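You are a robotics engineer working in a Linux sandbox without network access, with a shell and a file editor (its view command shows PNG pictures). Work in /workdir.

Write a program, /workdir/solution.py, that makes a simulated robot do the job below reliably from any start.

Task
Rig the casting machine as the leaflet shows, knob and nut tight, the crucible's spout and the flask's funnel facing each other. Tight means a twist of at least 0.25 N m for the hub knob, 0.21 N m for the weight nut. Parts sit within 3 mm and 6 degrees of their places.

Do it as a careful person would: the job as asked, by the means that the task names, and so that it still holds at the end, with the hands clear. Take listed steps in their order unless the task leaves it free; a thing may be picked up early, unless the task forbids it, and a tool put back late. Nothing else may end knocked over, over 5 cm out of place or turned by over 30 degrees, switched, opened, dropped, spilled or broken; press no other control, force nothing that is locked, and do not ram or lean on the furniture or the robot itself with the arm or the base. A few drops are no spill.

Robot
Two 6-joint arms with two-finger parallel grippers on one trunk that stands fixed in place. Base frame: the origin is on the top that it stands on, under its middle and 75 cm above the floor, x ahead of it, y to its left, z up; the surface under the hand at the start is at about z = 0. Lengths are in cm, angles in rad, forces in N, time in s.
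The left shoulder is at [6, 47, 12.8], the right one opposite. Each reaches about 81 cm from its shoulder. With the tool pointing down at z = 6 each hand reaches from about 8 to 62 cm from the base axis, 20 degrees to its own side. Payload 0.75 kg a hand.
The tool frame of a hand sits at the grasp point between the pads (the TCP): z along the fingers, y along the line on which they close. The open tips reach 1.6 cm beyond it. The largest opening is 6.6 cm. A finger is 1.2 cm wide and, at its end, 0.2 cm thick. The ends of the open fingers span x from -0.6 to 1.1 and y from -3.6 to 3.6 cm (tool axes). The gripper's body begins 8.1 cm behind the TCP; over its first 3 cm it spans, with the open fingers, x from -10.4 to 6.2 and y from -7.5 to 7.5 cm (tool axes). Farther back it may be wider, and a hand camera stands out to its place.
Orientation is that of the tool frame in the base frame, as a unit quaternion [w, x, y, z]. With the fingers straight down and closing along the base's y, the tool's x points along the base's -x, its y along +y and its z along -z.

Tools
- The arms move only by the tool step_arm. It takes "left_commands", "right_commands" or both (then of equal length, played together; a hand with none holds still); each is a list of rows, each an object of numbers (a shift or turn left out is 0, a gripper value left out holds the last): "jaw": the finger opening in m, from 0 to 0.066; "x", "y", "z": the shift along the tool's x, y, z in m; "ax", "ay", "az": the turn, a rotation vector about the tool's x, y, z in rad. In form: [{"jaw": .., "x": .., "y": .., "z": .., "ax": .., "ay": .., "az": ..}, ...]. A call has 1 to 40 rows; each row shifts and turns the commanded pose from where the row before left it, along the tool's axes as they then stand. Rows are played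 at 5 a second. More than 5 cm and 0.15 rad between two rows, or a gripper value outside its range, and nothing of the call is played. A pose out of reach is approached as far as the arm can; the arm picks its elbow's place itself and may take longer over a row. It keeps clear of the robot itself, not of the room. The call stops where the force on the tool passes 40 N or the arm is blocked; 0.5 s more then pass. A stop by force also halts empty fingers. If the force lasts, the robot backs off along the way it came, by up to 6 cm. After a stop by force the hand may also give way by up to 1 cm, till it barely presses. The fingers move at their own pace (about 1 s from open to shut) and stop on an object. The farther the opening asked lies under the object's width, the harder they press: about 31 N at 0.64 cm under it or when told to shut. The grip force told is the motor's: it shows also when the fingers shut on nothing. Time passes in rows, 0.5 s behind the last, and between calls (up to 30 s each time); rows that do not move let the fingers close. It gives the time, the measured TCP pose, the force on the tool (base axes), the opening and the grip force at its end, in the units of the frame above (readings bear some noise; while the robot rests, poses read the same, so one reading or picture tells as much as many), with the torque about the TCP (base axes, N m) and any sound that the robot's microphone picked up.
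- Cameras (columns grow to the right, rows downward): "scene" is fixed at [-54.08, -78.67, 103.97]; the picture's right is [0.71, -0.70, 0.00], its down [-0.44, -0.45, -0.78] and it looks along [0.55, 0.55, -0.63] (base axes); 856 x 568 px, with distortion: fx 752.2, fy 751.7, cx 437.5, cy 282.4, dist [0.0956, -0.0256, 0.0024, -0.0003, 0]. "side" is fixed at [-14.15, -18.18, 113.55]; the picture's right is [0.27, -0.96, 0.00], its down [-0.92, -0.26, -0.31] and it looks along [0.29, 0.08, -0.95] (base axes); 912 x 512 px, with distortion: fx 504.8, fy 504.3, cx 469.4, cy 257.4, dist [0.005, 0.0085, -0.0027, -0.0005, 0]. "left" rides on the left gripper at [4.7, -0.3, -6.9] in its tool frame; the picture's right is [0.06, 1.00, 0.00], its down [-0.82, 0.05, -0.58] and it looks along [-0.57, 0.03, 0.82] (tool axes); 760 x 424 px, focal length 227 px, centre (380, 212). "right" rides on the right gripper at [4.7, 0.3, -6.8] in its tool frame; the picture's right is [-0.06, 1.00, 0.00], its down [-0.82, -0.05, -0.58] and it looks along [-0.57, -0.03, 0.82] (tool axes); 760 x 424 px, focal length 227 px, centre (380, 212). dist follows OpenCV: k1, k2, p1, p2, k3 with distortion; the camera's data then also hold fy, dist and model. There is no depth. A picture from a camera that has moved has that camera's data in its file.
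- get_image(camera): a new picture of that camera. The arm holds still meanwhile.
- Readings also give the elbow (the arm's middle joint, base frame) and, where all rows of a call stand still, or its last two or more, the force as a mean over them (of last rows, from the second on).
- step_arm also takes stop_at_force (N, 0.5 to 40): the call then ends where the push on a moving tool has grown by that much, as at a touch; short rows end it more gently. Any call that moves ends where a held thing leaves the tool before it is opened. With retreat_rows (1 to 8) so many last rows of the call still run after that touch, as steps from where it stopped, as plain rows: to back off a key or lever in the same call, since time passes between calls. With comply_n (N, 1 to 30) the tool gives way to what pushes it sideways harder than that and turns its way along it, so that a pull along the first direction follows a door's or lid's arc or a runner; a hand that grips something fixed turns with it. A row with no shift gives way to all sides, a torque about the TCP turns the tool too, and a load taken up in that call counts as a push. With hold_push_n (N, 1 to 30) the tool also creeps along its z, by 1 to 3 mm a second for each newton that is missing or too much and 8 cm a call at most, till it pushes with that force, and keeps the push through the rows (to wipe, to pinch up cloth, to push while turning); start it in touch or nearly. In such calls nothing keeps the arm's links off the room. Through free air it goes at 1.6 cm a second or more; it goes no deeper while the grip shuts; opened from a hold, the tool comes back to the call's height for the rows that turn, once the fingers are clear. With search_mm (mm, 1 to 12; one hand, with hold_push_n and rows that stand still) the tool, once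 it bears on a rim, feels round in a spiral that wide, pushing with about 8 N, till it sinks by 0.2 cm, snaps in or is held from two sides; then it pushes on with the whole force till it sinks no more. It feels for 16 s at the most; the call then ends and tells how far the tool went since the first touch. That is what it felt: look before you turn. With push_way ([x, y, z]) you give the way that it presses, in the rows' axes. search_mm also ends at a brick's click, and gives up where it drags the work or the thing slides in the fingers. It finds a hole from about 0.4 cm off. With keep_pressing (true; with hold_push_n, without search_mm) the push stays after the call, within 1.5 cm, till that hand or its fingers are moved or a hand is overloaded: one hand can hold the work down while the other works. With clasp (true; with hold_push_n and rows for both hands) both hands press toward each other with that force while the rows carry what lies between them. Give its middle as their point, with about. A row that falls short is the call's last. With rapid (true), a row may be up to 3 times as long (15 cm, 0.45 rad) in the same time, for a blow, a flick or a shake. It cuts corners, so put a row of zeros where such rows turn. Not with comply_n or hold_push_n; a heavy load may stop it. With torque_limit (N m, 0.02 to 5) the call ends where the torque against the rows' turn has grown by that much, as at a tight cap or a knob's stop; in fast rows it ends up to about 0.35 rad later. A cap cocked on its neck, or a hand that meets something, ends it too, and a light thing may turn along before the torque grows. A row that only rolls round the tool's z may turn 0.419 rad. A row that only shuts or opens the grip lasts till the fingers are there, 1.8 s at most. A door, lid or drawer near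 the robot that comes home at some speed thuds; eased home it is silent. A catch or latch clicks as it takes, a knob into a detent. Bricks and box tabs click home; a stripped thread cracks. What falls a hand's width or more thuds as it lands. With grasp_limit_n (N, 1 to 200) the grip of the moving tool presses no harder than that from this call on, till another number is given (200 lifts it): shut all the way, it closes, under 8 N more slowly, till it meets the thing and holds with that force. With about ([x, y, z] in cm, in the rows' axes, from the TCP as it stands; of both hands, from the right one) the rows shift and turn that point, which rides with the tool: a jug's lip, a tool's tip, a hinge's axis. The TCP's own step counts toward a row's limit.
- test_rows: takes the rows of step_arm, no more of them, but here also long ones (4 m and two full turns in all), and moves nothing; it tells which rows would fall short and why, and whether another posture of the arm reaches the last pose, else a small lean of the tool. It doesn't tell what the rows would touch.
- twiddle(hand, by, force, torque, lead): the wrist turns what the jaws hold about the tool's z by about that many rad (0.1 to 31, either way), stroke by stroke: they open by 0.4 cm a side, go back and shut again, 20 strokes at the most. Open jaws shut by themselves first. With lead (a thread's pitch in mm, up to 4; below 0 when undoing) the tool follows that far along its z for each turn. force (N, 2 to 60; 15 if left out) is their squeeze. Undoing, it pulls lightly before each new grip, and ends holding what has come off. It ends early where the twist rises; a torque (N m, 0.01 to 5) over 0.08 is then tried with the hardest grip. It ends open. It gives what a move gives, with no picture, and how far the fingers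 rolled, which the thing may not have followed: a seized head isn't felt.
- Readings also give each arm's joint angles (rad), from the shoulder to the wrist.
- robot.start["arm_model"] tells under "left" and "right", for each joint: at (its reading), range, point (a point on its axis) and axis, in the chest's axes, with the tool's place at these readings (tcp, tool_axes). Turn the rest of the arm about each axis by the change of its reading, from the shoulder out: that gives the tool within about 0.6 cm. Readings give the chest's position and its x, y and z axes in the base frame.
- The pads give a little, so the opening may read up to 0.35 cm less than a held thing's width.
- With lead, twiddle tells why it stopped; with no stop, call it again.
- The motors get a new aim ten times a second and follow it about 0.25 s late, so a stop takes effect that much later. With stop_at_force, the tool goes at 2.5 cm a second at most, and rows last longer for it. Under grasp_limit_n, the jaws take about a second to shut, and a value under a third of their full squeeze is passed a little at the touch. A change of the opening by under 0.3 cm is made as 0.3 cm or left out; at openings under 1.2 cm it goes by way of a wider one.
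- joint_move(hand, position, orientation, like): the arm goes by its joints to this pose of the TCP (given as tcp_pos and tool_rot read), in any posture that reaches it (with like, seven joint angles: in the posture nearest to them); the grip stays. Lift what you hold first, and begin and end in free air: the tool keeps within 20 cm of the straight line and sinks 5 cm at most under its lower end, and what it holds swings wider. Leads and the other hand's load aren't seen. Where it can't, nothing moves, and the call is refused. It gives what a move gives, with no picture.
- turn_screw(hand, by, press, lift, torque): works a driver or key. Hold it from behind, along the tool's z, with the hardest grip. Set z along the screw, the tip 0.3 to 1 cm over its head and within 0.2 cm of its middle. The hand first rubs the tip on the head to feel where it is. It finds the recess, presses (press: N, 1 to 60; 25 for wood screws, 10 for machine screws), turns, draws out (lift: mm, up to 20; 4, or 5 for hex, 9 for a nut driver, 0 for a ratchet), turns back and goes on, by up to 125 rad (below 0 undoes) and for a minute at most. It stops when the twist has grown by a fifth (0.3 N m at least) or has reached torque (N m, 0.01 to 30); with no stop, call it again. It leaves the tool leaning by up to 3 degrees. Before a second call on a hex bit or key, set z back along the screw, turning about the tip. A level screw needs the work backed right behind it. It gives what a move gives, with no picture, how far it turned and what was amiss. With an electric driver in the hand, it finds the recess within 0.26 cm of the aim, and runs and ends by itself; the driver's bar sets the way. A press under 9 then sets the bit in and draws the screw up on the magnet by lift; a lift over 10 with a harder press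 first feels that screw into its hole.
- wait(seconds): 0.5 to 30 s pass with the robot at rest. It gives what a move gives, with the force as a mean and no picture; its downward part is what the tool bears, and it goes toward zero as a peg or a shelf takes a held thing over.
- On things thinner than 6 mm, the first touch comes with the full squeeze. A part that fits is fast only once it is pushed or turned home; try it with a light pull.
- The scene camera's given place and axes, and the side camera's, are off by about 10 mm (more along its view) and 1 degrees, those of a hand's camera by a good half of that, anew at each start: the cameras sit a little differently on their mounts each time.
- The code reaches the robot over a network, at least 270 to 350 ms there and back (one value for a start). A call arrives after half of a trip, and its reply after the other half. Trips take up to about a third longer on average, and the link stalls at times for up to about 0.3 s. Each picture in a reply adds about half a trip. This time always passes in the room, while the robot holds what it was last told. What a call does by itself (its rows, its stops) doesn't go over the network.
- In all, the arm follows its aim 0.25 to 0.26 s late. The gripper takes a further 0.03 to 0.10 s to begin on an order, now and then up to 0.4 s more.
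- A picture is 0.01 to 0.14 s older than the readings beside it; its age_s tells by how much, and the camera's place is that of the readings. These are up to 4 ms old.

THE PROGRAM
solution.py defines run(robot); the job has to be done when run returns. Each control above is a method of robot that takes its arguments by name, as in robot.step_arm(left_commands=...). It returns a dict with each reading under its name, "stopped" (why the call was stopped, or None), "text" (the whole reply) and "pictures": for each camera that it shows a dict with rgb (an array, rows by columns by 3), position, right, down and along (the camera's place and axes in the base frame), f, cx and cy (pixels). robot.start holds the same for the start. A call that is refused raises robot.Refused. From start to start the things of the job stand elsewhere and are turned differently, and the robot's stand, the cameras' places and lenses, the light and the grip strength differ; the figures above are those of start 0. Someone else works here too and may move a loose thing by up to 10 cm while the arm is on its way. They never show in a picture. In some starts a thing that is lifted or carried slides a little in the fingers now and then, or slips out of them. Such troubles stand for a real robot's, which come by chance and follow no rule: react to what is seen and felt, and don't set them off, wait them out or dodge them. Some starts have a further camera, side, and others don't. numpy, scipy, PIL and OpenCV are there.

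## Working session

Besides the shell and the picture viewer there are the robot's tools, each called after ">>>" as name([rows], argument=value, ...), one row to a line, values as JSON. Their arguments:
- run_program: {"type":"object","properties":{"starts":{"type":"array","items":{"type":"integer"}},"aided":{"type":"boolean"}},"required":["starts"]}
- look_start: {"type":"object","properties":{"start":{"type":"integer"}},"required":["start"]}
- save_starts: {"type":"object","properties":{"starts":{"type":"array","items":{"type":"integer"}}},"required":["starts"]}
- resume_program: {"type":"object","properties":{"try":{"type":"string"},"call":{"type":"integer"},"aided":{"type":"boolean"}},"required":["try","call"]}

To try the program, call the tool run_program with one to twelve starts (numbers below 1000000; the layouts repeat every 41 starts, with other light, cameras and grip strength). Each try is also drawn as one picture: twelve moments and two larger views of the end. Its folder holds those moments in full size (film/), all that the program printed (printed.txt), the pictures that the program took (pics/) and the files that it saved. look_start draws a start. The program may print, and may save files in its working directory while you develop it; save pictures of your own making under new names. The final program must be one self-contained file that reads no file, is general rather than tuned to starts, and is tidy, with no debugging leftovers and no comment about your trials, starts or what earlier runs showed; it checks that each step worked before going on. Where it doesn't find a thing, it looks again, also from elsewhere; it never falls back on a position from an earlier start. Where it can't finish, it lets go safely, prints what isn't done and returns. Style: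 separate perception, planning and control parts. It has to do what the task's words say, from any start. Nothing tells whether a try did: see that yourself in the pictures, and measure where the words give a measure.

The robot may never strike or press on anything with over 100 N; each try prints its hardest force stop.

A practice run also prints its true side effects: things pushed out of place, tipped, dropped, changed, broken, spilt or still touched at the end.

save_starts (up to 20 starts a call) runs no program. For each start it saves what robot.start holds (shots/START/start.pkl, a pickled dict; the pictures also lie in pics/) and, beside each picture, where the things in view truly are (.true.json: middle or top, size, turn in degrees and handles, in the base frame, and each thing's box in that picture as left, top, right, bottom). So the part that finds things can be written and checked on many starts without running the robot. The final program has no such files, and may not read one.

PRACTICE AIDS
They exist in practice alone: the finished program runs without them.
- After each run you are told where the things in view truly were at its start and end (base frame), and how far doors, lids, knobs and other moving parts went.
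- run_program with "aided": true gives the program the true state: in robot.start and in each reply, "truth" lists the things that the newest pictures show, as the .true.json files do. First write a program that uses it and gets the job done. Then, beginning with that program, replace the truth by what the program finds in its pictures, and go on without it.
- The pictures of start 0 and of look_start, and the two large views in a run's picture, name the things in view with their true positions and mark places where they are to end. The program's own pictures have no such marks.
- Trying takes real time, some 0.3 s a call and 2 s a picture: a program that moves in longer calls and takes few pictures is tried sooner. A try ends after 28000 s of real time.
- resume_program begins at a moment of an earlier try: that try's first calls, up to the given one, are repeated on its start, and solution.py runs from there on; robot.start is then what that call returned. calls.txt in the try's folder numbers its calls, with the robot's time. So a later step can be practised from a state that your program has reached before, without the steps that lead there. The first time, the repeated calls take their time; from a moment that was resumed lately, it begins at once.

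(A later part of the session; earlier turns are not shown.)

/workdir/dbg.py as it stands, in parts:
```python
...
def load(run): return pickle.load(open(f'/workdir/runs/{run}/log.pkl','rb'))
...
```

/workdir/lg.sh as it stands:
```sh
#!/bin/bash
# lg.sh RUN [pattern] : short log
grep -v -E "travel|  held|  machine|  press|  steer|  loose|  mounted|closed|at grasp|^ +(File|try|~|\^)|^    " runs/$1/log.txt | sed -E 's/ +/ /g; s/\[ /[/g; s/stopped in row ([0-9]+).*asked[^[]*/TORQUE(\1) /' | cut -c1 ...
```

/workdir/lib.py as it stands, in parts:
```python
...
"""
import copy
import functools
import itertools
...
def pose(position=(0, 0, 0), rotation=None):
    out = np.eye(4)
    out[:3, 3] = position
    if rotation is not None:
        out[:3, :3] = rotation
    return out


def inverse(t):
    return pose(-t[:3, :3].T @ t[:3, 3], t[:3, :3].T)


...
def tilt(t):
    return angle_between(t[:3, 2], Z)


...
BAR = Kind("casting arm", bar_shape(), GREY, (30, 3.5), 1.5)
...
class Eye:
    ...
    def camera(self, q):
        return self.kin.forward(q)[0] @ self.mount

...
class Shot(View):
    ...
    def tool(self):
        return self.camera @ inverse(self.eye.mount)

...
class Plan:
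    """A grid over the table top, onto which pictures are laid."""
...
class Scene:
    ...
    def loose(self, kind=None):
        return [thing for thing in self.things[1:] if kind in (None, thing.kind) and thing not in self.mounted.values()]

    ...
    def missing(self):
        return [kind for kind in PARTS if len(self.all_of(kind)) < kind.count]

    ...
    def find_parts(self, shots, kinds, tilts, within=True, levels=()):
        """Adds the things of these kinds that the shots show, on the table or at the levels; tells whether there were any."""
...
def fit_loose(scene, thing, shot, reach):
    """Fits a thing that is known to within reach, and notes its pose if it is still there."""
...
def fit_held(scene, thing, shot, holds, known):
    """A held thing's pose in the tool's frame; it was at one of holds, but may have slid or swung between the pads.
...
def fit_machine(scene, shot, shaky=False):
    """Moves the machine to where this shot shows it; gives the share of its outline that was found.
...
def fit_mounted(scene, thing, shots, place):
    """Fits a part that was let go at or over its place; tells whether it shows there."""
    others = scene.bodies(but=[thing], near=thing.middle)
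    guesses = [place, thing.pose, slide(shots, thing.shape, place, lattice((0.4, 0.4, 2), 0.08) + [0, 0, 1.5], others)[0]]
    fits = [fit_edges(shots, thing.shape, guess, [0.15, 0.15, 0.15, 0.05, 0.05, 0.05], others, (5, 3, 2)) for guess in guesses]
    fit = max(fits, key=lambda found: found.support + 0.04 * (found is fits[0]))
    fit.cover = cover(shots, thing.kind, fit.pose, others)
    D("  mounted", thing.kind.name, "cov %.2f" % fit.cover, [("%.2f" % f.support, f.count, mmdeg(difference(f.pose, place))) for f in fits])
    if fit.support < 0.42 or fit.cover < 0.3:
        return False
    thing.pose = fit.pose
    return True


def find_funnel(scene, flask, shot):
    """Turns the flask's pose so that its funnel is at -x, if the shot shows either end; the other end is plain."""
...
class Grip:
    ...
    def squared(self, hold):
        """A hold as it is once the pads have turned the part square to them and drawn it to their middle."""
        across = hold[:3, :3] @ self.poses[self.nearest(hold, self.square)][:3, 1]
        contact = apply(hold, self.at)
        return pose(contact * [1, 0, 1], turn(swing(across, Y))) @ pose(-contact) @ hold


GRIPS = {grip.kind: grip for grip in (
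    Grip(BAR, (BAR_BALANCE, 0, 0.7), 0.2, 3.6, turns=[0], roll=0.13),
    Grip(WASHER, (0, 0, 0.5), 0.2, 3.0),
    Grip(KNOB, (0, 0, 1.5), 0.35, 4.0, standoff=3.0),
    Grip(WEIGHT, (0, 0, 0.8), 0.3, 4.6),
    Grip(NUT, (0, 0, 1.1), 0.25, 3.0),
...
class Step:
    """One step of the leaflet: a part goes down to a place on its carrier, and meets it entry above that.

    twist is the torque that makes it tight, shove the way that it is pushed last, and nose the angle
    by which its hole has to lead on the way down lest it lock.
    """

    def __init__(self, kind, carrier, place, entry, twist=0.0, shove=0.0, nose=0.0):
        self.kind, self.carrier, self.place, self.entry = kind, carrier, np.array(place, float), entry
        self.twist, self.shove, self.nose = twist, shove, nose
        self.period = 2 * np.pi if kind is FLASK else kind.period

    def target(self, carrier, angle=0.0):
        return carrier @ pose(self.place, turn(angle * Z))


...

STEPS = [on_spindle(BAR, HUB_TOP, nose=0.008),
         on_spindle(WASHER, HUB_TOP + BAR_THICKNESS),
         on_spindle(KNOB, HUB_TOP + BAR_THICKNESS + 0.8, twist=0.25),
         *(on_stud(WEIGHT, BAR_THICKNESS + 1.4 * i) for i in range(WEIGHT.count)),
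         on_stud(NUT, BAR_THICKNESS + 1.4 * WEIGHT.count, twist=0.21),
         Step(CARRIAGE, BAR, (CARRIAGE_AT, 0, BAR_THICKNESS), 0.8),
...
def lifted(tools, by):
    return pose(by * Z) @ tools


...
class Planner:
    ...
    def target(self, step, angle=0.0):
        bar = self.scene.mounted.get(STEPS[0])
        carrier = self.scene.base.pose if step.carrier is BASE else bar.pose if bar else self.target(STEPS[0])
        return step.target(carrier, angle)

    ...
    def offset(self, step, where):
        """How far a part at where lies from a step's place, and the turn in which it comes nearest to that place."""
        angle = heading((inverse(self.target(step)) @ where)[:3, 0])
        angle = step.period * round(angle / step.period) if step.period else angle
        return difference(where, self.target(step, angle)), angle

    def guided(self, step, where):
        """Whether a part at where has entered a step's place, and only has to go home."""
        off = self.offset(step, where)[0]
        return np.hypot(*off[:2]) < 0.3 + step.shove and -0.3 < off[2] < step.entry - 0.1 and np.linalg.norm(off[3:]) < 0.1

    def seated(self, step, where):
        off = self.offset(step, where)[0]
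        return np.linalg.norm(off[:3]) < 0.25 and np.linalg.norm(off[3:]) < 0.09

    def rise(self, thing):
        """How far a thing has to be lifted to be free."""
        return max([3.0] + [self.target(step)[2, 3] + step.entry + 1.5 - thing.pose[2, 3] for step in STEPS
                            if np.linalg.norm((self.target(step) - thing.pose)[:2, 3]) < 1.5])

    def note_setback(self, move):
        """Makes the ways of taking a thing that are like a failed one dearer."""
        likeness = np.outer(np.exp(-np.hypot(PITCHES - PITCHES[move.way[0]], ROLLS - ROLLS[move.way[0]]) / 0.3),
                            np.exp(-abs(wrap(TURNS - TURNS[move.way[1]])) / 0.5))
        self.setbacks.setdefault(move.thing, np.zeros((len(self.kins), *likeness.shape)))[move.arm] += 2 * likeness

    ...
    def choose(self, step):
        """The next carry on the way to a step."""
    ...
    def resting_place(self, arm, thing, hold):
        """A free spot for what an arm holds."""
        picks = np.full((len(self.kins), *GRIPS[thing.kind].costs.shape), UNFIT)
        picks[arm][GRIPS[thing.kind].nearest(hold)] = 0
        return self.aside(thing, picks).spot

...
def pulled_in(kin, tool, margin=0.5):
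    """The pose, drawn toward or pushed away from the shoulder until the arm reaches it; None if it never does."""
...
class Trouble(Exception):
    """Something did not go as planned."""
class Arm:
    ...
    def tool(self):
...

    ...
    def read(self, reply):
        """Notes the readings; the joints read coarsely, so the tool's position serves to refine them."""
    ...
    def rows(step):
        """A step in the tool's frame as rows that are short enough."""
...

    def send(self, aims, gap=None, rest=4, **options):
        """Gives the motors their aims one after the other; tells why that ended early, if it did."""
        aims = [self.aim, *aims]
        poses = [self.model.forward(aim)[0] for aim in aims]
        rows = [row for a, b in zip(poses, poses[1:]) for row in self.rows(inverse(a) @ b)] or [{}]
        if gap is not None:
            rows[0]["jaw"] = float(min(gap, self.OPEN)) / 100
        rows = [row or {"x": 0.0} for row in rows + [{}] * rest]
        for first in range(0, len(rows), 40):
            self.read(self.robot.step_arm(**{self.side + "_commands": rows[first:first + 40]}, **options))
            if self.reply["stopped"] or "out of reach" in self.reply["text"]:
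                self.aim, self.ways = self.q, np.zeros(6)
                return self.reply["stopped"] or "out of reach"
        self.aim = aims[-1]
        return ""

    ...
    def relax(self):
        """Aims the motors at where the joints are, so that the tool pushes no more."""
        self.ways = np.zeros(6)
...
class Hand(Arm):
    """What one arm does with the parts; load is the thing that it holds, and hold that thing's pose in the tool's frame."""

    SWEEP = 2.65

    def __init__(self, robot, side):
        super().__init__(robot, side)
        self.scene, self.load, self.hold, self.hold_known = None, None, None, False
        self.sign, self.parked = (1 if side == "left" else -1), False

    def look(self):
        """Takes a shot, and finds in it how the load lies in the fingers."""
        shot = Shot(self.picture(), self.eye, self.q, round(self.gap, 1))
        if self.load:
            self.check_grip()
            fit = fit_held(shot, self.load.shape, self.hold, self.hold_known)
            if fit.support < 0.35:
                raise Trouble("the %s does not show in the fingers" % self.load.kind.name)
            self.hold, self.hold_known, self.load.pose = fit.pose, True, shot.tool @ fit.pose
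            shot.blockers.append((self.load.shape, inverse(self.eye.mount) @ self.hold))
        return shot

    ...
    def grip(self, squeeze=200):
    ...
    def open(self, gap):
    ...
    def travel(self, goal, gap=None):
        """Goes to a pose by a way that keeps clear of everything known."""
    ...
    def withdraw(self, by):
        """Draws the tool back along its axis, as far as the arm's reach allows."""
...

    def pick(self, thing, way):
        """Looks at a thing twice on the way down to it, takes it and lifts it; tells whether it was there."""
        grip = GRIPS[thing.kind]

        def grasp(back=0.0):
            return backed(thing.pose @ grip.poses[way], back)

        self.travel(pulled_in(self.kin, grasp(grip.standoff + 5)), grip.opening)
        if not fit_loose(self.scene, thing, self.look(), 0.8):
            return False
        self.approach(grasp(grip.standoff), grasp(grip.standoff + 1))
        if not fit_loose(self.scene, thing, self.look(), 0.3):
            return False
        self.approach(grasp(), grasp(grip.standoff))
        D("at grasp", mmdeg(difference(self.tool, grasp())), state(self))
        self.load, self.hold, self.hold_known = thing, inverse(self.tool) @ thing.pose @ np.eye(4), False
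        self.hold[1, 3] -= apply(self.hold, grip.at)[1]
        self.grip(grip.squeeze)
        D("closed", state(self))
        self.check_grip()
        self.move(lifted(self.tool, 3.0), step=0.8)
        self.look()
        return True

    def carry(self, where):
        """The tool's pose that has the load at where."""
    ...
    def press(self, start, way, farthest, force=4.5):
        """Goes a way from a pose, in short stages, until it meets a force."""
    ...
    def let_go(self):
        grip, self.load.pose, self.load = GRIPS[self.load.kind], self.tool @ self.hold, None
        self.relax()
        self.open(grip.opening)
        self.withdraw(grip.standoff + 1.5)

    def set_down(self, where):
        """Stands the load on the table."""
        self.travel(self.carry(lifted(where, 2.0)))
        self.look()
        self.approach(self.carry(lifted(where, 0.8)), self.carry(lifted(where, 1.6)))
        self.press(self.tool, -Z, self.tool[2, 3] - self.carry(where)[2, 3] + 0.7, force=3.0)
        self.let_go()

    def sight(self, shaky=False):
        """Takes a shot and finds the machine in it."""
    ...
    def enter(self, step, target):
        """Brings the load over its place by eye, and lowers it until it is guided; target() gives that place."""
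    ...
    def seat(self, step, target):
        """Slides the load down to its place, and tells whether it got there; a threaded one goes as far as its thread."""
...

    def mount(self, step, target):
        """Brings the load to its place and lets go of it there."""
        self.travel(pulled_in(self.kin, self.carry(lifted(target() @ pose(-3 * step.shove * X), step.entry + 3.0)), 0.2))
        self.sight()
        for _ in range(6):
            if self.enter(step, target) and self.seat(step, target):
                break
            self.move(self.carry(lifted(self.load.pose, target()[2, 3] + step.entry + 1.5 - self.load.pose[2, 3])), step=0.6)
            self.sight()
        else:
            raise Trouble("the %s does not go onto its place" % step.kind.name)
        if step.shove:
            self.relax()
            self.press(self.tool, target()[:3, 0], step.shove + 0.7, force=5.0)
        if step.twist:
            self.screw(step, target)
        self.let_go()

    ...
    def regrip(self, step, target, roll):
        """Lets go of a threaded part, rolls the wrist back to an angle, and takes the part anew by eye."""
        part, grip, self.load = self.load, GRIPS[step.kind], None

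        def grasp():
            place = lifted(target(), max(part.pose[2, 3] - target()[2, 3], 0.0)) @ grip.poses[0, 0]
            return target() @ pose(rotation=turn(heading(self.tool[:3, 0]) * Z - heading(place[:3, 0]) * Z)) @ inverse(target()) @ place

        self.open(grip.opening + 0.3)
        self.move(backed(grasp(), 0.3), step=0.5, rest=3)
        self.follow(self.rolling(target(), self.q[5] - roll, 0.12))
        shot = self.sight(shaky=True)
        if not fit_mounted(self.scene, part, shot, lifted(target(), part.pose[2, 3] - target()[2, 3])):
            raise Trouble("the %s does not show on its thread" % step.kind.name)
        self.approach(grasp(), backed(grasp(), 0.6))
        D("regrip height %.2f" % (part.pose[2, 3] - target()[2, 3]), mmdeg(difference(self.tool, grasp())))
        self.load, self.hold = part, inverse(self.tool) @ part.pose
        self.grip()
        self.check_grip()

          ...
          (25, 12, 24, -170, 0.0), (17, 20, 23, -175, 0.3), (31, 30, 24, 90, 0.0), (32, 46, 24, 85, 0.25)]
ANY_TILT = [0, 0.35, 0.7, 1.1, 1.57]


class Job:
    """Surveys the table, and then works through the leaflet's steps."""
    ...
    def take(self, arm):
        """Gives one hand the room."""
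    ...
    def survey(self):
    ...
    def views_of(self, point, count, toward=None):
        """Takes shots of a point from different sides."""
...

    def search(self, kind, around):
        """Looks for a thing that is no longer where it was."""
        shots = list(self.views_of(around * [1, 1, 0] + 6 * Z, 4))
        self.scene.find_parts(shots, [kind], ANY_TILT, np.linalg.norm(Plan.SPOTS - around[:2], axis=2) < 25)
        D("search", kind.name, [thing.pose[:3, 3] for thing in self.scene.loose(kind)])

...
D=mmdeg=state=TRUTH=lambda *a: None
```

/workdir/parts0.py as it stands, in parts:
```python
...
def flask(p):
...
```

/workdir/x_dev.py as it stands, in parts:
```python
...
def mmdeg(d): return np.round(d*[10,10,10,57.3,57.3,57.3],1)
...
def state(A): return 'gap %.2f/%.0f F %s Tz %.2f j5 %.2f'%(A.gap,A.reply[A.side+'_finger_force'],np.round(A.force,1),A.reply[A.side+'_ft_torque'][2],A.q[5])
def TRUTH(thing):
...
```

```bash
cd /workdir && python3 - <<'EOF'
def sub(path, old, new, count=1):
    s=open(path).read()
    assert s.count(old)>=1, (path, old)
    open(path,'w').write(s.replace(old,new) if count==0 else s.replace(old,new,count))
sub('src/g_track.py','fit.support < 0.42 or','fit.support < 0.47 or')
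sub('src/l_plan.py','''    twist is the torque that makes it tight, shove the way that it is pushed last, and nose the angle
    by which its hole has to lead on the way down lest it lock.
    """

    def __init__(self, kind, carrier, place, entry, twist=0.0, shove=0.0, nose=0.0):
        self.kind, self.carrier, self.place, self.entry = kind, carrier, np.array(place, float), entry
        self.twist, self.shove, self.nose = twist, shove, nose
''','''    twist is the torque that makes it tight, shove the way that it is pushed last, nose the angle by
    which its hole has to lead on the way down lest it lock, and slack how far off it may seem to rest.
    """

    def __init__(self, kind, carrier, place, entry, twist=0.0, shove=0.0, nose=0.0, slack=0.28):
        self.kind, self.carrier, self.place, self.entry = kind, carrier, np.array(place, float), entry
        self.twist, self.shove, self.nose, self.slack = twist, shove, nose, slack
''')
sub('src/l_plan.py','nose=0.008)','nose=0.008, slack=0.42)')
sub('src/l_plan.py','''        return np.linalg.norm(off[:3]) < 0.25 and np.linalg.norm(off[3:]) < 0.09''','''        return np.linalg.norm(off[:3]) < step.slack and np.linalg.norm(off[3:]) < (0.09 if step.period else 0.2)''')
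sub('src/l_plan.py','''step.entry - 0.1 and np.linalg.norm(off[3:]) < 0.1''','''step.entry - 0.1 and np.linalg.norm(off[3:]) < 0.12''')

# ---------------- hand
sub('src/q_hand.py','''        self.scene, self.load, self.hold, self.hold_known = None, None, None, False
''','''        self.scene, self.load, self.hold, self.hold_known, self.aloft = None, None, None, False, False
''')
sub('src/q_hand.py','''    """What one arm does with the parts; load is the thing that it holds, and hold that thing's pose in the tool's frame."""''',
'''    """What one arm does with the parts.

    load is the thing that it holds, hold that thing's pose in the tool's frame, and aloft tells that nothing else bears it.
    """''')
sub('src/q_hand.py','''            fit = fit_held(shot, self.load.shape, self.hold, self.hold_known)
''','''            holds = [self.hold] if self.hold_known else [self.hold, GRIPS[self.load.kind].squared(self.hold)]
            fit = fit_held(self.scene, self.load, shot, holds, self.hold_known)
''')
sub('src/q_hand.py','''    def pick(self, thing, way):
        """Looks at a thing twice on the way down to it, takes it and lifts it; tells whether it was there."""''','''    def pick(self, thing, way, rise):
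        """Looks at a thing twice on the way down to it, takes it and lifts it; tells whether it was there."""''')
sub('src/q_hand.py','''inverse(self.tool) @ thing.pose @ np.eye(4), False''','''inverse(self.tool) @ thing.pose, False''')
sub('src/q_hand.py','''        self.move(lifted(self.tool, 3.0), step=0.8)
        self.look()
        return True
''','''        if rise:
            self.lift(rise)
        self.look()
        return True

    def lift(self, by):
        self.aloft = True
        self.move(lifted(self.tool, by), step=0.7)
''')
sub('src/q_hand.py','''        grip, self.load.pose, self.load = GRIPS[self.load.kind], self.tool @ self.hold, None
        self.relax()
        self.open(grip.opening)
''','''        grip, self.load.pose, self.load, self.aloft = GRIPS[self.load.kind], self.tool @ self.hold, None, False
        self.relax()
        self.open(max(grip.opening, self.gap + 0.8))
''')
sub('src/q_hand.py','''        self.travel(self.carry(lifted(where, 2.0)))
        self.look()
''','''        self.travel(self.carry(lifted(where, 2.0)))
        with contextlib.suppress(Trouble):
            self.look()
''')
sub('src/a_head.py','import copy\n','import collections\nimport contextlib\nimport copy\n')
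sub('src/q_hand.py','''    def mount(self, step, target):
        """Brings the load to its place and lets go of it there."""
        self.travel(pulled_in(self.kin, self.carry(lifted(target() @ pose(-3 * step.shove * X), step.entry + 3.0)), 0.2))
        self.sight()
        for _ in range(6):
            if self.enter(step, target) and self.seat(step, target):
                break
            self.move(self.carry(lifted(self.load.pose, target()[2, 3] + step.entry + 1.5 - self.load.pose[2, 3])), step=0.6)
            self.sight()
        else:
            raise Trouble("the %s does not go onto its place" % step.kind.name)
''','''    def mount(self, step, target):
        """Brings the load to its place, or on down if it has entered already, and lets go of it there."""
        if self.aloft:
            self.travel(pulled_in(self.kin, self.carry(lifted(target() @ pose(-3 * step.shove * X), step.entry + 3.0)), 0.2))
        self.sight()
        for _ in range(6):
            if (not self.aloft or self.enter(step, target)) and self.seat(step, target):
                break
            self.lift(target()[2, 3] + step.entry + 1.5 - self.load.pose[2, 3])
            self.sight()
        else:
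            raise Trouble("the %s does not go onto its place" % step.kind.name)
        self.aloft = False
''')
sub('src/q_hand.py','fit_mounted(self.scene, part, shot, ','fit_mounted(self.scene, part, [shot], ')

s=open('src/r_job.py').read()
a=s.index('    def search'); 
s=s[:a]+'''    def search(self, kind, around=None):
        """Looks for a missing thing from nearby: around a point first, if one is given, and then all over the table."""
        points = [np.array([x, y, 0.0]) for x in (18, 42) for y in (-36, -12, 12, 36)]
        if around is not None:
            points = [around, *sorted(points, key=lambda point: np.linalg.norm(point - around))]
        shots = []
        for point in points:
            shots += self.views_of(point * [1, 1, 0] + (10 if kind is BAR else 6) * Z, 2 if shots else 4)
            nearby = sorted(shots, key=lambda shot: np.linalg.norm(shot.camera[:3, 3] - point))[:6]
            within = np.linalg.norm(Plan.SPOTS - point[:2], axis=2) < 25
            found = any(self.scene.find_parts(nearby, [kind], ANY_TILT, within, levels) for levels in ((), ANY_LEVEL))
            D("search", kind.name, point, [(thing.pose[:3, 3], "%.2f" % tilt(thing.pose), TRUTH(thing)) for thing in self.scene.loose(kind)])
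            if found:
                return

    def tell_ends(self, flask):
        for shot in self.views_of(flask.core, 4, flask.pose[:3, 0]):
            if not fit_loose(self.scene, flask, shot, 0.8):
                return self.lose(flask)
            if find_funnel(self.scene, flask, shot):
                flask.ends_known = True
                return
        raise Trouble("the flask's ends do not show")

    def lose(self, thing):
        D("lost", thing.kind.name)
        self.scene.things.remove(thing)
        self.search(thing.kind, thing.core)

    def confirm(self, step, thing, shots):
        """Whether a thing shows at a step's place, in one of the shots or else in new ones; if it shows nowhere, it is sought."""
        scene, shown = self.scene, False
        for shot in itertools.chain(shots, self.views_of(thing.core, 3)):
            if fit_machine(scene, shot, shaky=STEPS[2] not in scene.mounted):
                place = self.planner.target(step, self.planner.offset(step, thing.pose)[1])
                if fit_mounted(scene, thing, [shot], place):
                    shown = True
                    D("placed", step.kind.name, mmdeg(self.planner.offset(step, thing.pose)[0]), TRUTH(thing))
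                    if self.planner.seated(step, thing.pose):
                        return True
        scene.mounted.pop(step, None)
        if not shown:
            self.lose(thing)
        return False

    def inspect(self):
        """Makes sure that the parts which no nut holds down are still at their places."""
        free = list(itertools.takewhile(lambda step: not step.twist, [step for step in STEPS[::-1] if step in self.scene.mounted]))
        shots = list(self.views_of(self.scene.mounted[free[0]].core, 1)) if free else []
        for step in free:
            self.confirm(step, self.scene.mounted[step], shots)

    def carry_out(self, move, step):
        hand, thing = self.take(move.arm), move.thing
        guided = move.spot is None and self.planner.guided(step, thing.pose)
        if not hand.pick(thing, move.way, 0 if guided else self.planner.rise(thing)):
            self.lose(thing)
        elif move.spot is not None:
            hand.set_down(move.spot)
        else:
            hand.mount(step, functools.partial(self.planner.target, step, move.angle))
            if self.confirm(step, thing, [hand.look()]):
                self.scene.mounted[step] = thing

    def advance(self, step):
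        """Does the next thing on the way to a step."""
        scene = self.scene
        if not scene.loose(step.kind):
            return self.search(step.kind)
        for thing in scene.loose(step.kind):
            if not thing.ends_known:
                return self.tell_ends(thing)
            if not step.twist and self.planner.seated(step, thing.pose) and self.confirm(step, thing, []):
                scene.mounted[step] = thing
                return
        move = self.planner.choose(step)
        D("=====", step.kind.name, ":", move.thing.kind.name, "cost %.1f" % move.cost, move.choice, move.angle, None if move.spot is None else move.spot[:3, 3], move.thing.pose[:3, 3], "tilt %.2f" % tilt(move.thing.pose))
        if move.cost > 70:
            raise Trouble("the %s cannot be reached" % move.thing.kind.name)
        try:
            self.carry_out(move, step)
        except Trouble:
            self.planner.note_setback(move)
            raise

    def recover(self):
        """Gets the hands free and clear after a trouble: a load is set down, and one that fell is sought."""
        for arm, hand in enumerate(self.hands):
            thing = hand.load
            if thing:
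                hand.relax()
                thing.pose = hand.tool @ hand.hold
                if not hand.aloft:
                    hand.let_go()
                elif hand.gap > 0.5:
                    hand.lift(self.planner.rise(thing) - 2)
                    hand.set_down(self.planner.resting_place(arm, thing, hand.hold))
                else:
                    hand.let_go()
                    self.lose(thing)
                    self.inspect()
            elif not hand.parked:
                hand.withdraw(4)

    def attempt(self, action, *arguments):
        """Does something, and recovers from the troubles that it meets."""
        for _ in range(4):
            try:
                return action(*arguments)
            except Trouble as trouble:
                print("Trouble:", trouble)
                D("TROUBLE", trouble, [state(hand) for hand in self.hands])
                action, arguments = self.recover, ()

    def work(self):
        self.survey()
        for kind in self.scene.missing():
            self.attempt(self.search, kind)
        tries = collections.Counter()
        while self.planner.pending():
            step = self.planner.pending()[0]
            tries[step] += 1
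            if tries[step] > PATIENCE or any(hand.load for hand in self.hands):
                break
            self.attempt(self.advance, step)
            if not self.planner.pending():
                self.attempt(self.inspect)

    def finish(self):
        """Lets go of what is still held, low over the table, and takes the hands out of the way."""
        for hand in self.hands:
            if hand.load:
                with contextlib.suppress(Trouble):
                    hand.press(hand.tool, -Z, hand.tool[2, 3])
                with contextlib.suppress(Trouble):
                    hand.let_go()
            self.attempt(hand.park)
        pending = self.planner.pending()
        print("Not mounted: " + ", ".join(step.kind.name for step in pending) if pending else "The machine is rigged.")


def main(robot):
    job = Job(robot)
    try:
        job.work()
    except Trouble as trouble:
        print("Trouble:", trouble)
    job.finish()
'''
s=s.replace("ANY_TILT = [0, 0.35, 0.7, 1.1, 1.57]\n","ANY_TILT, ANY_LEVEL = [0, 0.35, 0.7, 1.1, 1.57], [1.0, 4.0, 6.5, 9.0, 11.5]\nPATIENCE = 12\n")
open('src/r_job.py','w').write(s)
sub('src/p_arm.py','''            self.read(self.robot.step_arm(**{self.side + "_commands": rows[first:first + 40]}, **options))
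''','''            try:
                self.read(self.robot.step_arm(**{self.side + "_commands": rows[first:first + 40]}, **options))
            except self.robot.Refused as refusal:
                return str(refusal)
''')
sub('lg.sh','|  mounted|','|  mounted|  funnel|')
EOF
python3 build.py x_dev.py && ./py -c "
import lib" && rm -f resume.txt
```

```text
(no output)
```

>>> run_program(starts=[10,11,0,1,2,3,4,5], aided=true)

```text
start 10: the program ran to its end; ended at 2006 s after 887 calls; force stops 0; side effects: none; picture: runs/026_start10/film.png
truly, at the start (base frame, cm): casting arm middle [27.2, 20.9, 3.7], turned 180.0 degrees; thick washer middle [52.8, 42.0, 0.4], turned -8.0 degrees; counterweight middle [29.0, -4.0, 0.7], turned -134.0 degrees; counterweight middle [52.9, 33.8, 0.7], turned -142.0 degrees; counterweight middle [14.5, 32.6, 0.7], turned -41.0 degrees; stop rod middle [45.5, 37.0, 6.0], turned -90.0 degrees; flask cradle middle [27.1, -33.5, 1.4], turned -174.0 degrees; plaster flask middle [27.0, 7.4, 2.5], turned 59.0 degrees; crucible carriage middle [42.3, -29.6, 0.9], turned -160.0 degrees; crucible middle [46.2, -17.9, 1.9], turned 3.0 degrees; hub knob middle [21.7, 27.2, 1.2], turned -93.0 degrees; weight nut middle [32.5, 45.3, 0.8], turned 143.0 degrees; flask chock middle [34.5, -18.0, 1.2], turned -90.0 degrees; arm rest middle [22.9, 6.5, 0.6], turned -90.0 degrees; weight board middle [35.5, 33.5, 1.5], turned -90.0 degrees; casting machine leaflet middle [62.0, 4.2, 13.3], turned -89.0 degrees
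truly, at the end (base frame, cm): casting arm middle [37.5, 4.7, 9.9], turned -90.0 degrees; thick washer middle [37.5, 6.5, 7.8], turned 88.0 degrees; counterweight middle [37.5, 18.1, 8.1], turned 161.0 degrees; counterweight middle [37.6, 18.0, 9.5], turned 51.0 degrees; counterweight middle [37.6, 18.1, 10.9], turned -7.0 degrees; stop rod middle [33.9, 1.3, 5.8], turned -124.0 degrees; flask cradle middle [37.4, -7.7, 8.8], turned -91.0 degrees; plaster flask middle [37.4, -7.9, 11.0], turned -91.0 degrees; crucible carriage middle [37.5, -0.6, 8.3], turned 90.0 degrees; crucible middle [37.5, -1.3, 10.2], turned -90.0 degrees; hub knob middle [37.5, 6.5, 9.3], turned -146.0 degrees; weight nut middle [37.5, 18.0, 12.4], turned -151.0 degrees; stepped stick middle [37.0, -46.5, 8.0], turned -90.0 degrees; end knob middle [29.5, -46.5, 2.0], turned -90.0 degrees; stick board middle [33.5, -46.5, 1.0], turned -90.0 degrees; weight board middle [35.5, 33.5, 1.5], turned -90.0 degrees
The machine is rigged.
calls 887 cpu 46 MB 260

start 11: the program ran to its end; ended at 2088 s after 961 calls; force stops 0; side effects: none; picture: runs/026_start11/film.png
truly, at the start (base frame, cm): casting arm middle [43.2, -20.0, 4.1], turned -85.0 degrees; thick washer middle [14.4, 7.6, 0.4], turned 70.0 degrees; counterweight middle [32.9, 16.5, 0.7], turned 18.0 degrees; counterweight middle [45.4, 10.7, 0.7], turned 113.0 degrees; counterweight middle [46.2, 19.3, 0.7], turned 136.0 degrees; stop rod middle [52.6, 36.0, 6.0], turned -86.0 degrees; flask cradle middle [26.0, -41.8, 1.4], turned 146.0 degrees; plaster flask middle [27.7, 1.5, 2.5], turned -75.0 degrees; crucible carriage middle [11.8, -15.0, 0.9], turned -150.0 degrees; crucible middle [32.8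, -12.9, 1.9], turned -121.0 degrees; hub knob middle [14.9, 15.9, 1.1], turned -80.0 degrees; weight nut middle [37.8, 39.2, 1.0], turned 24.0 degrees; arm rest middle [23.0, 1.5, 0.6], turned -90.0 degrees; stepped stick middle [37.0, -51.5, 8.0], turned -90.0 degrees; flask chock middle [34.5, -23.0, 1.2], turned -90.0 degrees; end knob middle [29.5, -51.5, 2.0], turned -90.0 degrees
truly, at the end (base frame, cm): casting arm middle [37.6, -0.3, 9.9], turned -88.0 degrees; thick washer middle [37.5, 1.5, 7.8], turned -156.0 degrees; counterweight middle [37.2, 13.0, 10.9], turned 159.0 degrees; counterweight middle [37.3, 13.0, 9.5], turned 178.0 degrees; counterweight middle [37.2, 13.0, 8.1], turned -133.0 degrees; stop rod middle [33.9, -3.7, 5.8], turned -39.0 degrees; flask cradle middle [37.9, -12.7, 8.8], turned 91.0 degrees; plaster flask middle [37.9, -12.8, 11.0], turned -89.0 degrees; crucible carriage middle [37.8, -5.6, 8.3], turned 92.0 degrees; crucible middle [37.8, -6.3, 10.1], turned -88.0 degrees; hub knob middle [37.5, 1.5, 9.3], turned -63.0 degrees; weight nut middle [37.2, 13.0, 12.4], turned -68.0 degrees; stepped stick middle [37.0, -51.5, 8.0], turned -90.0 degrees; end knob middle [29.5, -51.5, 2.0], turned -90.0 degrees; stick board middle [33.5, -51.5, 1.0], turned -90.0 degrees; weight board middle [42.7, 31.9, 1.5], turned -86.0 degrees
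Trouble: the machine does not show
The machine is rigged.
calls 961 cpu 48 MB 278

start 0: the program ran to its end; ended at 1888 s after 850 calls; force stops 0; side effects: none; picture: runs/026_start0/film.png
truly, at the start (base frame, cm): casting arm middle [30.5, -2.2, 4.9], turned -170.0 degrees; thick washer middle [45.6, 34.0, 1.4], turned 72.0 degrees; counterweight middle [30.8, 18.3, 0.7], turned -105.0 degrees; counterweight middle [13.7, 21.7, 0.7], turned -9.0 degrees; counterweight middle [38.4, 37.1, 1.7], turned 7.0 degrees; stop rod middle [44.2, 39.7, 6.0], turned -97.0 degrees; flask cradle middle [2.3, -12.3, 1.4], turned -60.0 degrees; plaster flask middle [27.4, -14.1, 2.5], turned -104.0 degrees; crucible carriage middle [46.3, -34.6, 0.9], turned 40.0 degrees; crucible middle [43.9, -16.0, 1.9], turned 21.0 degrees; hub knob middle [28.8, 30.5, 1.5], turned 110.0 degrees; weight nut middle [30.4, 10.9, 1.2], turned 88.0 degrees; flask chock middle [34.5, -18.0, 1.2], turned -90.0 degrees; arm rest middle [21.9, 5.7, 0.6], turned -82.0 degrees; weight board middle [33.8, 37.5, 1.5], turned -97.0 degrees; casting machine leaflet middle [61.4, -1.6, 13.3], turned -90.0 degrees
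truly, at the end (base frame, cm): casting arm middle [37.5, 4.7, 9.9], turned -90.0 degrees; thick washer middle [37.5, 6.5, 7.8], turned -112.0 degrees; counterweight middle [37.4, 18.0, 10.9], turned -140.0 degrees; counterweight middle [37.5, 18.0, 9.5], turned -97.0 degrees; counterweight middle [37.5, 18.0, 8.1], turned -111.0 degrees; stop rod middle [33.9, 1.3, 5.8], turned -124.0 degrees; flask cradle middle [37.6, -7.7, 8.7], turned -89.0 degrees; plaster flask middle [37.6, -7.9, 11.0], turned -89.0 degrees; crucible carriage middle [37.6, -0.7, 8.3], turned -90.0 degrees; crucible middle [37.6, -1.4, 10.1], turned -90.0 degrees; hub knob middle [37.5, 6.5, 9.3], turned -37.0 degrees; weight nut middle [37.5, 18.0, 12.4], turned -116.0 degrees; stepped stick middle [37.0, -46.5, 8.0], turned -90.0 degrees; end knob middle [29.5, -46.5, 2.0], turned -90.0 degrees; stick board middle [33.5, -46.5, 1.0], turned -90.0 degrees; weight board middle [33.8, 37.5, 1.5], turned -97.0 degrees
The machine is rigged.
calls 850 cpu 50 MB 261

start 1: the program ran to its end; ended at 1037 s after 477 calls; force stops 0; side effects: none; picture: runs/026_start1/film.png
truly, at the start (base frame, cm): casting arm middle [19.5, -11.1, 4.4], turned 63.0 degrees; thick washer middle [26.0, 35.2, 0.4], turned -73.0 degrees; counterweight middle [14.5, 22.8, 0.7], turned 4.0 degrees; counterweight middle [45.9, 21.1, 1.7], turned -7.0 degrees; counterweight middle [24.9, 18.1, 1.7], turned 104.0 degrees; stop rod middle [45.5, 27.0, 6.0], turned -90.0 degrees; flask cradle middle [23.0, -34.8, 1.4], turned -120.0 degrees; plaster flask middle [43.6, -23.1, 2.5], turned -138.0 degrees; crucible carriage middle [46.6, -32.4, 0.9], turned -70.0 degrees; crucible middle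 [45.6, -12.6, 1.9], turned -52.0 degrees; hub knob middle [32.4, 34.8, 1.1], turned -3.0 degrees; weight nut middle [41.4, 41.0, 0.8], turned -110.0 degrees; flask chock middle [34.5, -28.0, 1.2], turned -90.0 degrees; arm rest middle [23.1, -11.1, 0.6], turned -102.0 degrees; weight board middle [35.5, 23.5, 1.5], turned -90.0 degrees; casting machine leaflet middle [61.9, -3.5, 13.3], turned -90.0 degrees
truly, at the end (base frame, cm): casting arm middle [37.5, -5.4, 9.9], turned -90.0 degrees; thick washer middle [37.6, -3.5, 7.9], turned -142.0 degrees; counterweight middle [14.5, 22.8, 0.7], turned 4.0 degrees; counterweight middle [45.9, 21.1, 1.7], turned -7.0 degrees; counterweight middle [24.9, 18.1, 1.7], turned 104.0 degrees; stop rod middle [45.5, 27.0, 6.0], turned -90.0 degrees; flask cradle middle [23.0, -34.8, 1.4], turned -120.0 degrees; plaster flask middle [35.5, -40.6, 2.5], turned -180.0 degrees; crucible carriage middle [46.6, -32.4, 0.9], turned -70.0 degrees; crucible middle [45.6, -12.6, 1.9], turned -52.0 degrees; hub knob middle [37.5, -3.5, 9.8], turned 84.0 degrees; weight nut middle [41.4, 41.0, 0.8], turned -110.0 degrees; stepped stick middle [37.0, -56.5, 8.0], turned -90.0 degrees; end knob middle [29.5, -56.5, 2.0], turned -90.0 degrees; stick board middle [33.5, -56.5, 1.0], turned -90.0 degrees; flask chock middle [34.5, -28.0, 1.2], turned -90.0 degrees
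Trouble: the right arm was held up (out of reach)
Trouble: the right arm was held up (out of reach)
Trouble: the right arm was held up (out of reach)
Trouble: the right arm was held up (out of reach)
Trouble: the right arm was held up (out of reach)
Trouble: the right arm was held up (out of reach)
Trouble: the right arm was held up (out of reach)
Trouble: the right arm was held up (out of reach)
Trouble: the right arm was held up (out of reach)
Not mounted: hub knob, weight, weight, weight, weight nut, carriage, cradle, flask, crucible, stop rod
calls 477 cpu 39 MB 273

start 2: the program ran to its end; ended at 1984 s after 873 calls; force stops 0; side effects: none; picture: runs/026_start2/film.png
truly, at the start (base frame, cm): casting arm middle [11.4, 16.0, 3.7], turned 94.0 degrees; thick washer middle [49.0, 46.4, 0.4], turned 100.0 degrees; counterweight middle [27.7, 28.2, 0.7], turned 51.0 degrees; counterweight middle [23.9, 20.6, 0.7], turned 171.0 degrees; counterweight middle [19.8, 39.2, 1.7], turned -164.0 degrees; stop rod middle [40.5, 42.0, 6.0], turned -90.0 degrees; flask cradle middle [31.8, -3.4, 1.4], turned -123.0 degrees; plaster flask middle [26.8, -29.7, 2.5], turned -139.0 degrees; crucible carriage middle [9.2, -18.9, 0.9], turned 34.0 degrees; crucible middle [42.0, -21.8, 1.9], turned -82.0 degrees; hub knob middle [42.0, 21.1, 1.1], turned -110.0 degrees; weight nut middle [39.5, 27.7, 0.8], turned 51.0 degrees; flask chock middle [29.5, -13.0, 1.2], turned -90.0 degrees; arm rest middle [15.8, 16.1, 0.6], turned -86.0 degrees; casting machine leaflet middle [56.9, 11.5, 13.3], turned -90.0 degrees; weight board middle [30.5, 38.5, 1.5], turned -90.0 degrees
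truly, at the end (base frame, cm): casting arm middle [32.5, 9.7, 9.9], turned -90.0 degrees; thick washer middle [32.5, 11.5, 7.8], turned 179.0 degrees; counterweight middle [32.6, 23.0, 10.9], turned 79.0 degrees; counterweight middle [32.6, 23.0, 8.1], turned 39.0 degrees; counterweight middle [32.5, 23.1, 9.5], turned -65.0 degrees; stop rod middle [28.9, 6.3, 5.8], turned -112.0 degrees; flask cradle middle [32.6, -2.6, 8.7], turned -90.0 degrees; plaster flask middle [32.6, -2.9, 11.0], turned -90.0 degrees; crucible carriage middle [32.6, 4.4, 8.3], turned -90.0 degrees; crucible middle [32.6, 3.7, 10.1], turned -90.0 degrees; hub knob middle [32.5, 11.5, 9.3], turned -95.0 degrees; weight nut middle [32.5, 23.0, 12.4], turned 17.0 degrees; stepped stick middle [32.0, -41.5, 8.0], turned -90.0 degrees; end knob middle [24.5, -41.5, 2.0], turned -90.0 degrees; stick board middle [28.5, -41.5, 1.0], turned -90.0 degrees; weight board middle [30.4, 38.4, 1.5], turned -90.0 degrees
The machine is rigged.
calls 873 cpu 49 MB 259

start 3: the program ran to its end; ended at 2221 s after 1065 calls; force stops 0; side effects: none; picture: runs/026_start3/film.png
truly, at the start (base frame, cm): casting arm middle [23.5, -11.2, 4.3], turned 96.0 degrees; thick washer middle [45.3, 8.2, 0.4], turned 155.0 degrees; counterweight middle [15.9, 29.1, 0.7], turned 102.0 degrees; counterweight middle [53.7, 21.5, 0.7], turned 81.0 degrees; counterweight middle [33.2, 11.0, 0.7], turned -56.0 degrees; stop rod middle [46.5, 26.7, 6.0], turned -93.0 degrees; flask cradle middle [35.2, -40.4, 1.4], turned -20.0 degrees; plaster flask middle [44.1, -23.3, 2.5], turned -73.0 degrees; crucible carriage middle [13.0, -31.6, 0.9], turned -89.0 degrees; crucible middle [43.4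, -10.5, 1.9], turned -180.0 degrees; hub knob middle [44.6, 36.7, 1.1], turned 81.0 degrees; weight nut middle [23.6, 12.3, 0.8], turned 36.0 degrees; flask chock middle [34.5, -28.0, 1.2], turned -90.0 degrees; arm rest middle [26.8, -5.6, 0.6], turned -69.0 degrees; weight board middle [36.3, 23.7, 1.5], turned -93.0 degrees; casting machine leaflet middle [61.9, -5.0, 13.3], turned -91.0 degrees
truly, at the end (base frame, cm): casting arm middle [37.5, -5.5, 10.0], turned -90.0 degrees; thick washer middle [37.5, -3.6, 8.0], turned 52.0 degrees; counterweight middle [15.9, 29.1, 0.7], turned 102.0 degrees; counterweight middle [53.7, 21.5, 0.7], turned 81.0 degrees; counterweight middle [33.2, 11.0, 0.7], turned -56.0 degrees; stop rod middle [46.5, 26.7, 6.0], turned -93.0 degrees; flask cradle middle [35.2, -40.4, 1.4], turned -20.0 degrees; plaster flask middle [44.1, -23.3, 2.5], turned -73.0 degrees; crucible carriage middle [13.0, -31.6, 0.9], turned -89.0 degrees; crucible middle [43.4, -10.5, 1.9], turned -180.0 degrees; hub knob middle [37.5, -3.5, 10.1], turned 141.0 degrees; weight nut middle [23.6, 12.3, 0.8], turned 36.0 degrees; stepped stick middle [37.0, -56.5, 8.0], turned -90.0 degrees; end knob middle [29.5, -56.5, 2.0], turned -90.0 degrees; stick board middle [33.5, -56.5, 1.0], turned -90.0 degrees; flask chock middle [34.5, -28.0, 1.2], turned -90.0 degrees
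Trouble: the washer does not go onto its place
Trouble: the fingers do not hold the washer squarely
Trouble: the fingers do not hold the washer squarely
Trouble: the right arm was held up (out of reach)
Trouble: the right arm was held up (out of reach)
Trouble: the right arm was held up (out of reach)
Trouble: the right arm was held up (out of reach)
Trouble: the right arm was held up (out of reach)
Trouble: the right arm was held up (out of reach)
Trouble: the right arm was held up (out of reach)
Not mounted: hub knob, weight, weight, weight, weight nut, carriage, cradle, flask, crucible, stop rod
calls 1065 cpu 48 MB 272

start 4: the program ran to its end; ended at 2612 s after 1187 calls; force stops 0; side effects: none; picture: runs/026_start4/film.png
truly, at the start (base frame, cm): casting arm middle [17.6, -4.1, 4.9], turned -73.0 degrees; thick washer middle [41.4, 5.0, 0.4], turned -89.0 degrees; counterweight middle [40.1, 12.7, 0.7], turned 25.0 degrees; counterweight middle [8.7, 31.9, 0.7], turned -91.0 degrees; counterweight middle [36.4, 44.6, 0.7], turned -136.0 degrees; stop rod middle [40.5, 32.0, 6.0], turned -90.0 degrees; flask cradle middle [30.8, -41.9, 1.4], turned 81.0 degrees; plaster flask middle [40.1, -11.2, 2.5], turned 0.0 degrees; crucible carriage middle [19.4, -28.3, 0.9], turned 94.0 degrees; crucible middle [38.0, -21.6, 1.9], turned 32.0 degrees; hub knob middle [36.3, 26.4, 2.1], turned -171.0 degrees; weight nut middle [19.6, 29.9, 1.8], turned 177.0 degrees; arm rest middle [16.6, 4.4, 0.6], turned -77.0 degrees; flask chock middle [29.5, -23.0, 1.2], turned -90.0 degrees; casting machine leaflet middle [56.1, -4.0, 13.3], turned -91.0 degrees; stepped stick middle [32.0, -51.5, 8.0], turned -90.0 degrees
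truly, at the end (base frame, cm): casting arm middle [32.5, -0.3, 9.9], turned -90.0 degrees; thick washer middle [32.5, 1.5, 7.8], turned 157.0 degrees; counterweight middle [32.6, 13.0, 10.9], turned 108.0 degrees; counterweight middle [32.6, 13.0, 9.5], turned 7.0 degrees; counterweight middle [32.6, 13.0, 8.1], turned -104.0 degrees; stop rod middle [28.9, -3.7, 5.8], turned 135.0 degrees; flask cradle middle [32.4, -12.7, 8.7], turned 90.0 degrees; plaster flask middle [32.4, -12.9, 11.0], turned -90.0 degrees; crucible carriage middle [32.5, -5.7, 8.3], turned -90.0 degrees; crucible middle [32.5, -6.4, 10.1], turned -90.0 degrees; hub knob middle [32.5, 1.5, 9.3], turned 68.0 degrees; weight nut middle [32.6, 13.0, 12.4], turned 124.0 degrees; stepped stick middle [32.0, -51.5, 8.0], turned -90.0 degrees; end knob middle [24.5, -51.5, 2.0], turned -90.0 degrees; stick board middle [28.5, -51.5, 1.0], turned -90.0 degrees; weight board middle [30.5, 28.5, 1.5], turned -90.0 degrees
Trouble: the right arm was held up (out of reach)
Trouble: the right arm was held up (out of reach)
Trouble: the right arm was held up (out of reach)
Trouble: the flask's ends do not show
Trouble: the flask's ends do not show
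Trouble: the flask's ends do not show
The machine is rigged.
calls 1187 cpu 54 MB 258

start 5: the program ran to its end; ended at 2037 s after 869 calls; force stops 0; side effects: none; picture: runs/026_start5/film.png
truly, at the start (base frame, cm): casting arm middle [20.7, 21.6, 3.7], turned 177.0 degrees; thick washer middle [36.8, -2.7, 0.4], turned -5.0 degrees; counterweight middle [33.5, 47.6, 0.7], turned 151.0 degrees; counterweight middle [24.6, 43.0, 0.7], turned -13.0 degrees; counterweight middle [22.1, -2.3, 1.7], turned 149.0 degrees; stop rod middle [45.5, 37.0, 6.0], turned -90.0 degrees; flask cradle middle [32.0, -10.2, 1.4], turned -136.0 degrees; plaster flask middle [46.5, -19.5, 2.5], turned -2.0 degrees; crucible carriage middle [10.1, -17.6, 0.9], turned -155.0 degrees; crucible middle [26.7, -32.1, 1.9], turned 128.0 degrees; hub knob middle [46.7, 20.2, 1.1], turned -76.0 degrees; weight nut middle [56.7, 35.3, 0.8], turned -17.0 degrees; weight board middle [35.5, 33.5, 1.5], turned -90.0 degrees; flask chock middle [34.5, -18.0, 1.2], turned -90.0 degrees; arm rest middle [23.0, 6.5, 0.6], turned -90.0 degrees; casting machine leaflet middle [61.9, 6.5, 13.3], turned -90.0 degrees
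truly, at the end (base frame, cm): casting arm middle [37.5, 4.7, 9.9], turned -91.0 degrees; thick washer middle [37.5, 6.5, 7.8], turned 124.0 degrees; counterweight middle [37.7, 18.0, 9.5], turned 171.0 degrees; counterweight middle [37.6, 18.0, 10.9], turned -109.0 degrees; counterweight middle [37.7, 18.0, 8.1], turned 9.0 degrees; stop rod middle [33.9, 1.3, 5.8], turned -10.0 degrees; flask cradle middle [37.4, -7.7, 8.7], turned -90.0 degrees; plaster flask middle [37.4, -7.8, 11.0], turned -90.0 degrees; crucible carriage middle [37.5, -0.7, 8.3], turned 89.0 degrees; crucible middle [37.5, -1.3, 10.1], turned -91.0 degrees; hub knob middle [37.5, 6.5, 9.3], turned -60.0 degrees; weight nut middle [37.6, 18.0, 12.4], turned -174.0 degrees; stepped stick middle [37.0, -46.5, 8.0], turned -90.0 degrees; end knob middle [29.5, -46.5, 2.0], turned -90.0 degrees; stick board middle [33.5, -46.5, 1.0], turned -90.0 degrees; weight board middle [35.4, 33.5, 1.5], turned -90.0 degrees
Trouble: the right arm does not reach that far
The machine is rigged.
calls 869 cpu 50 MB 269
```

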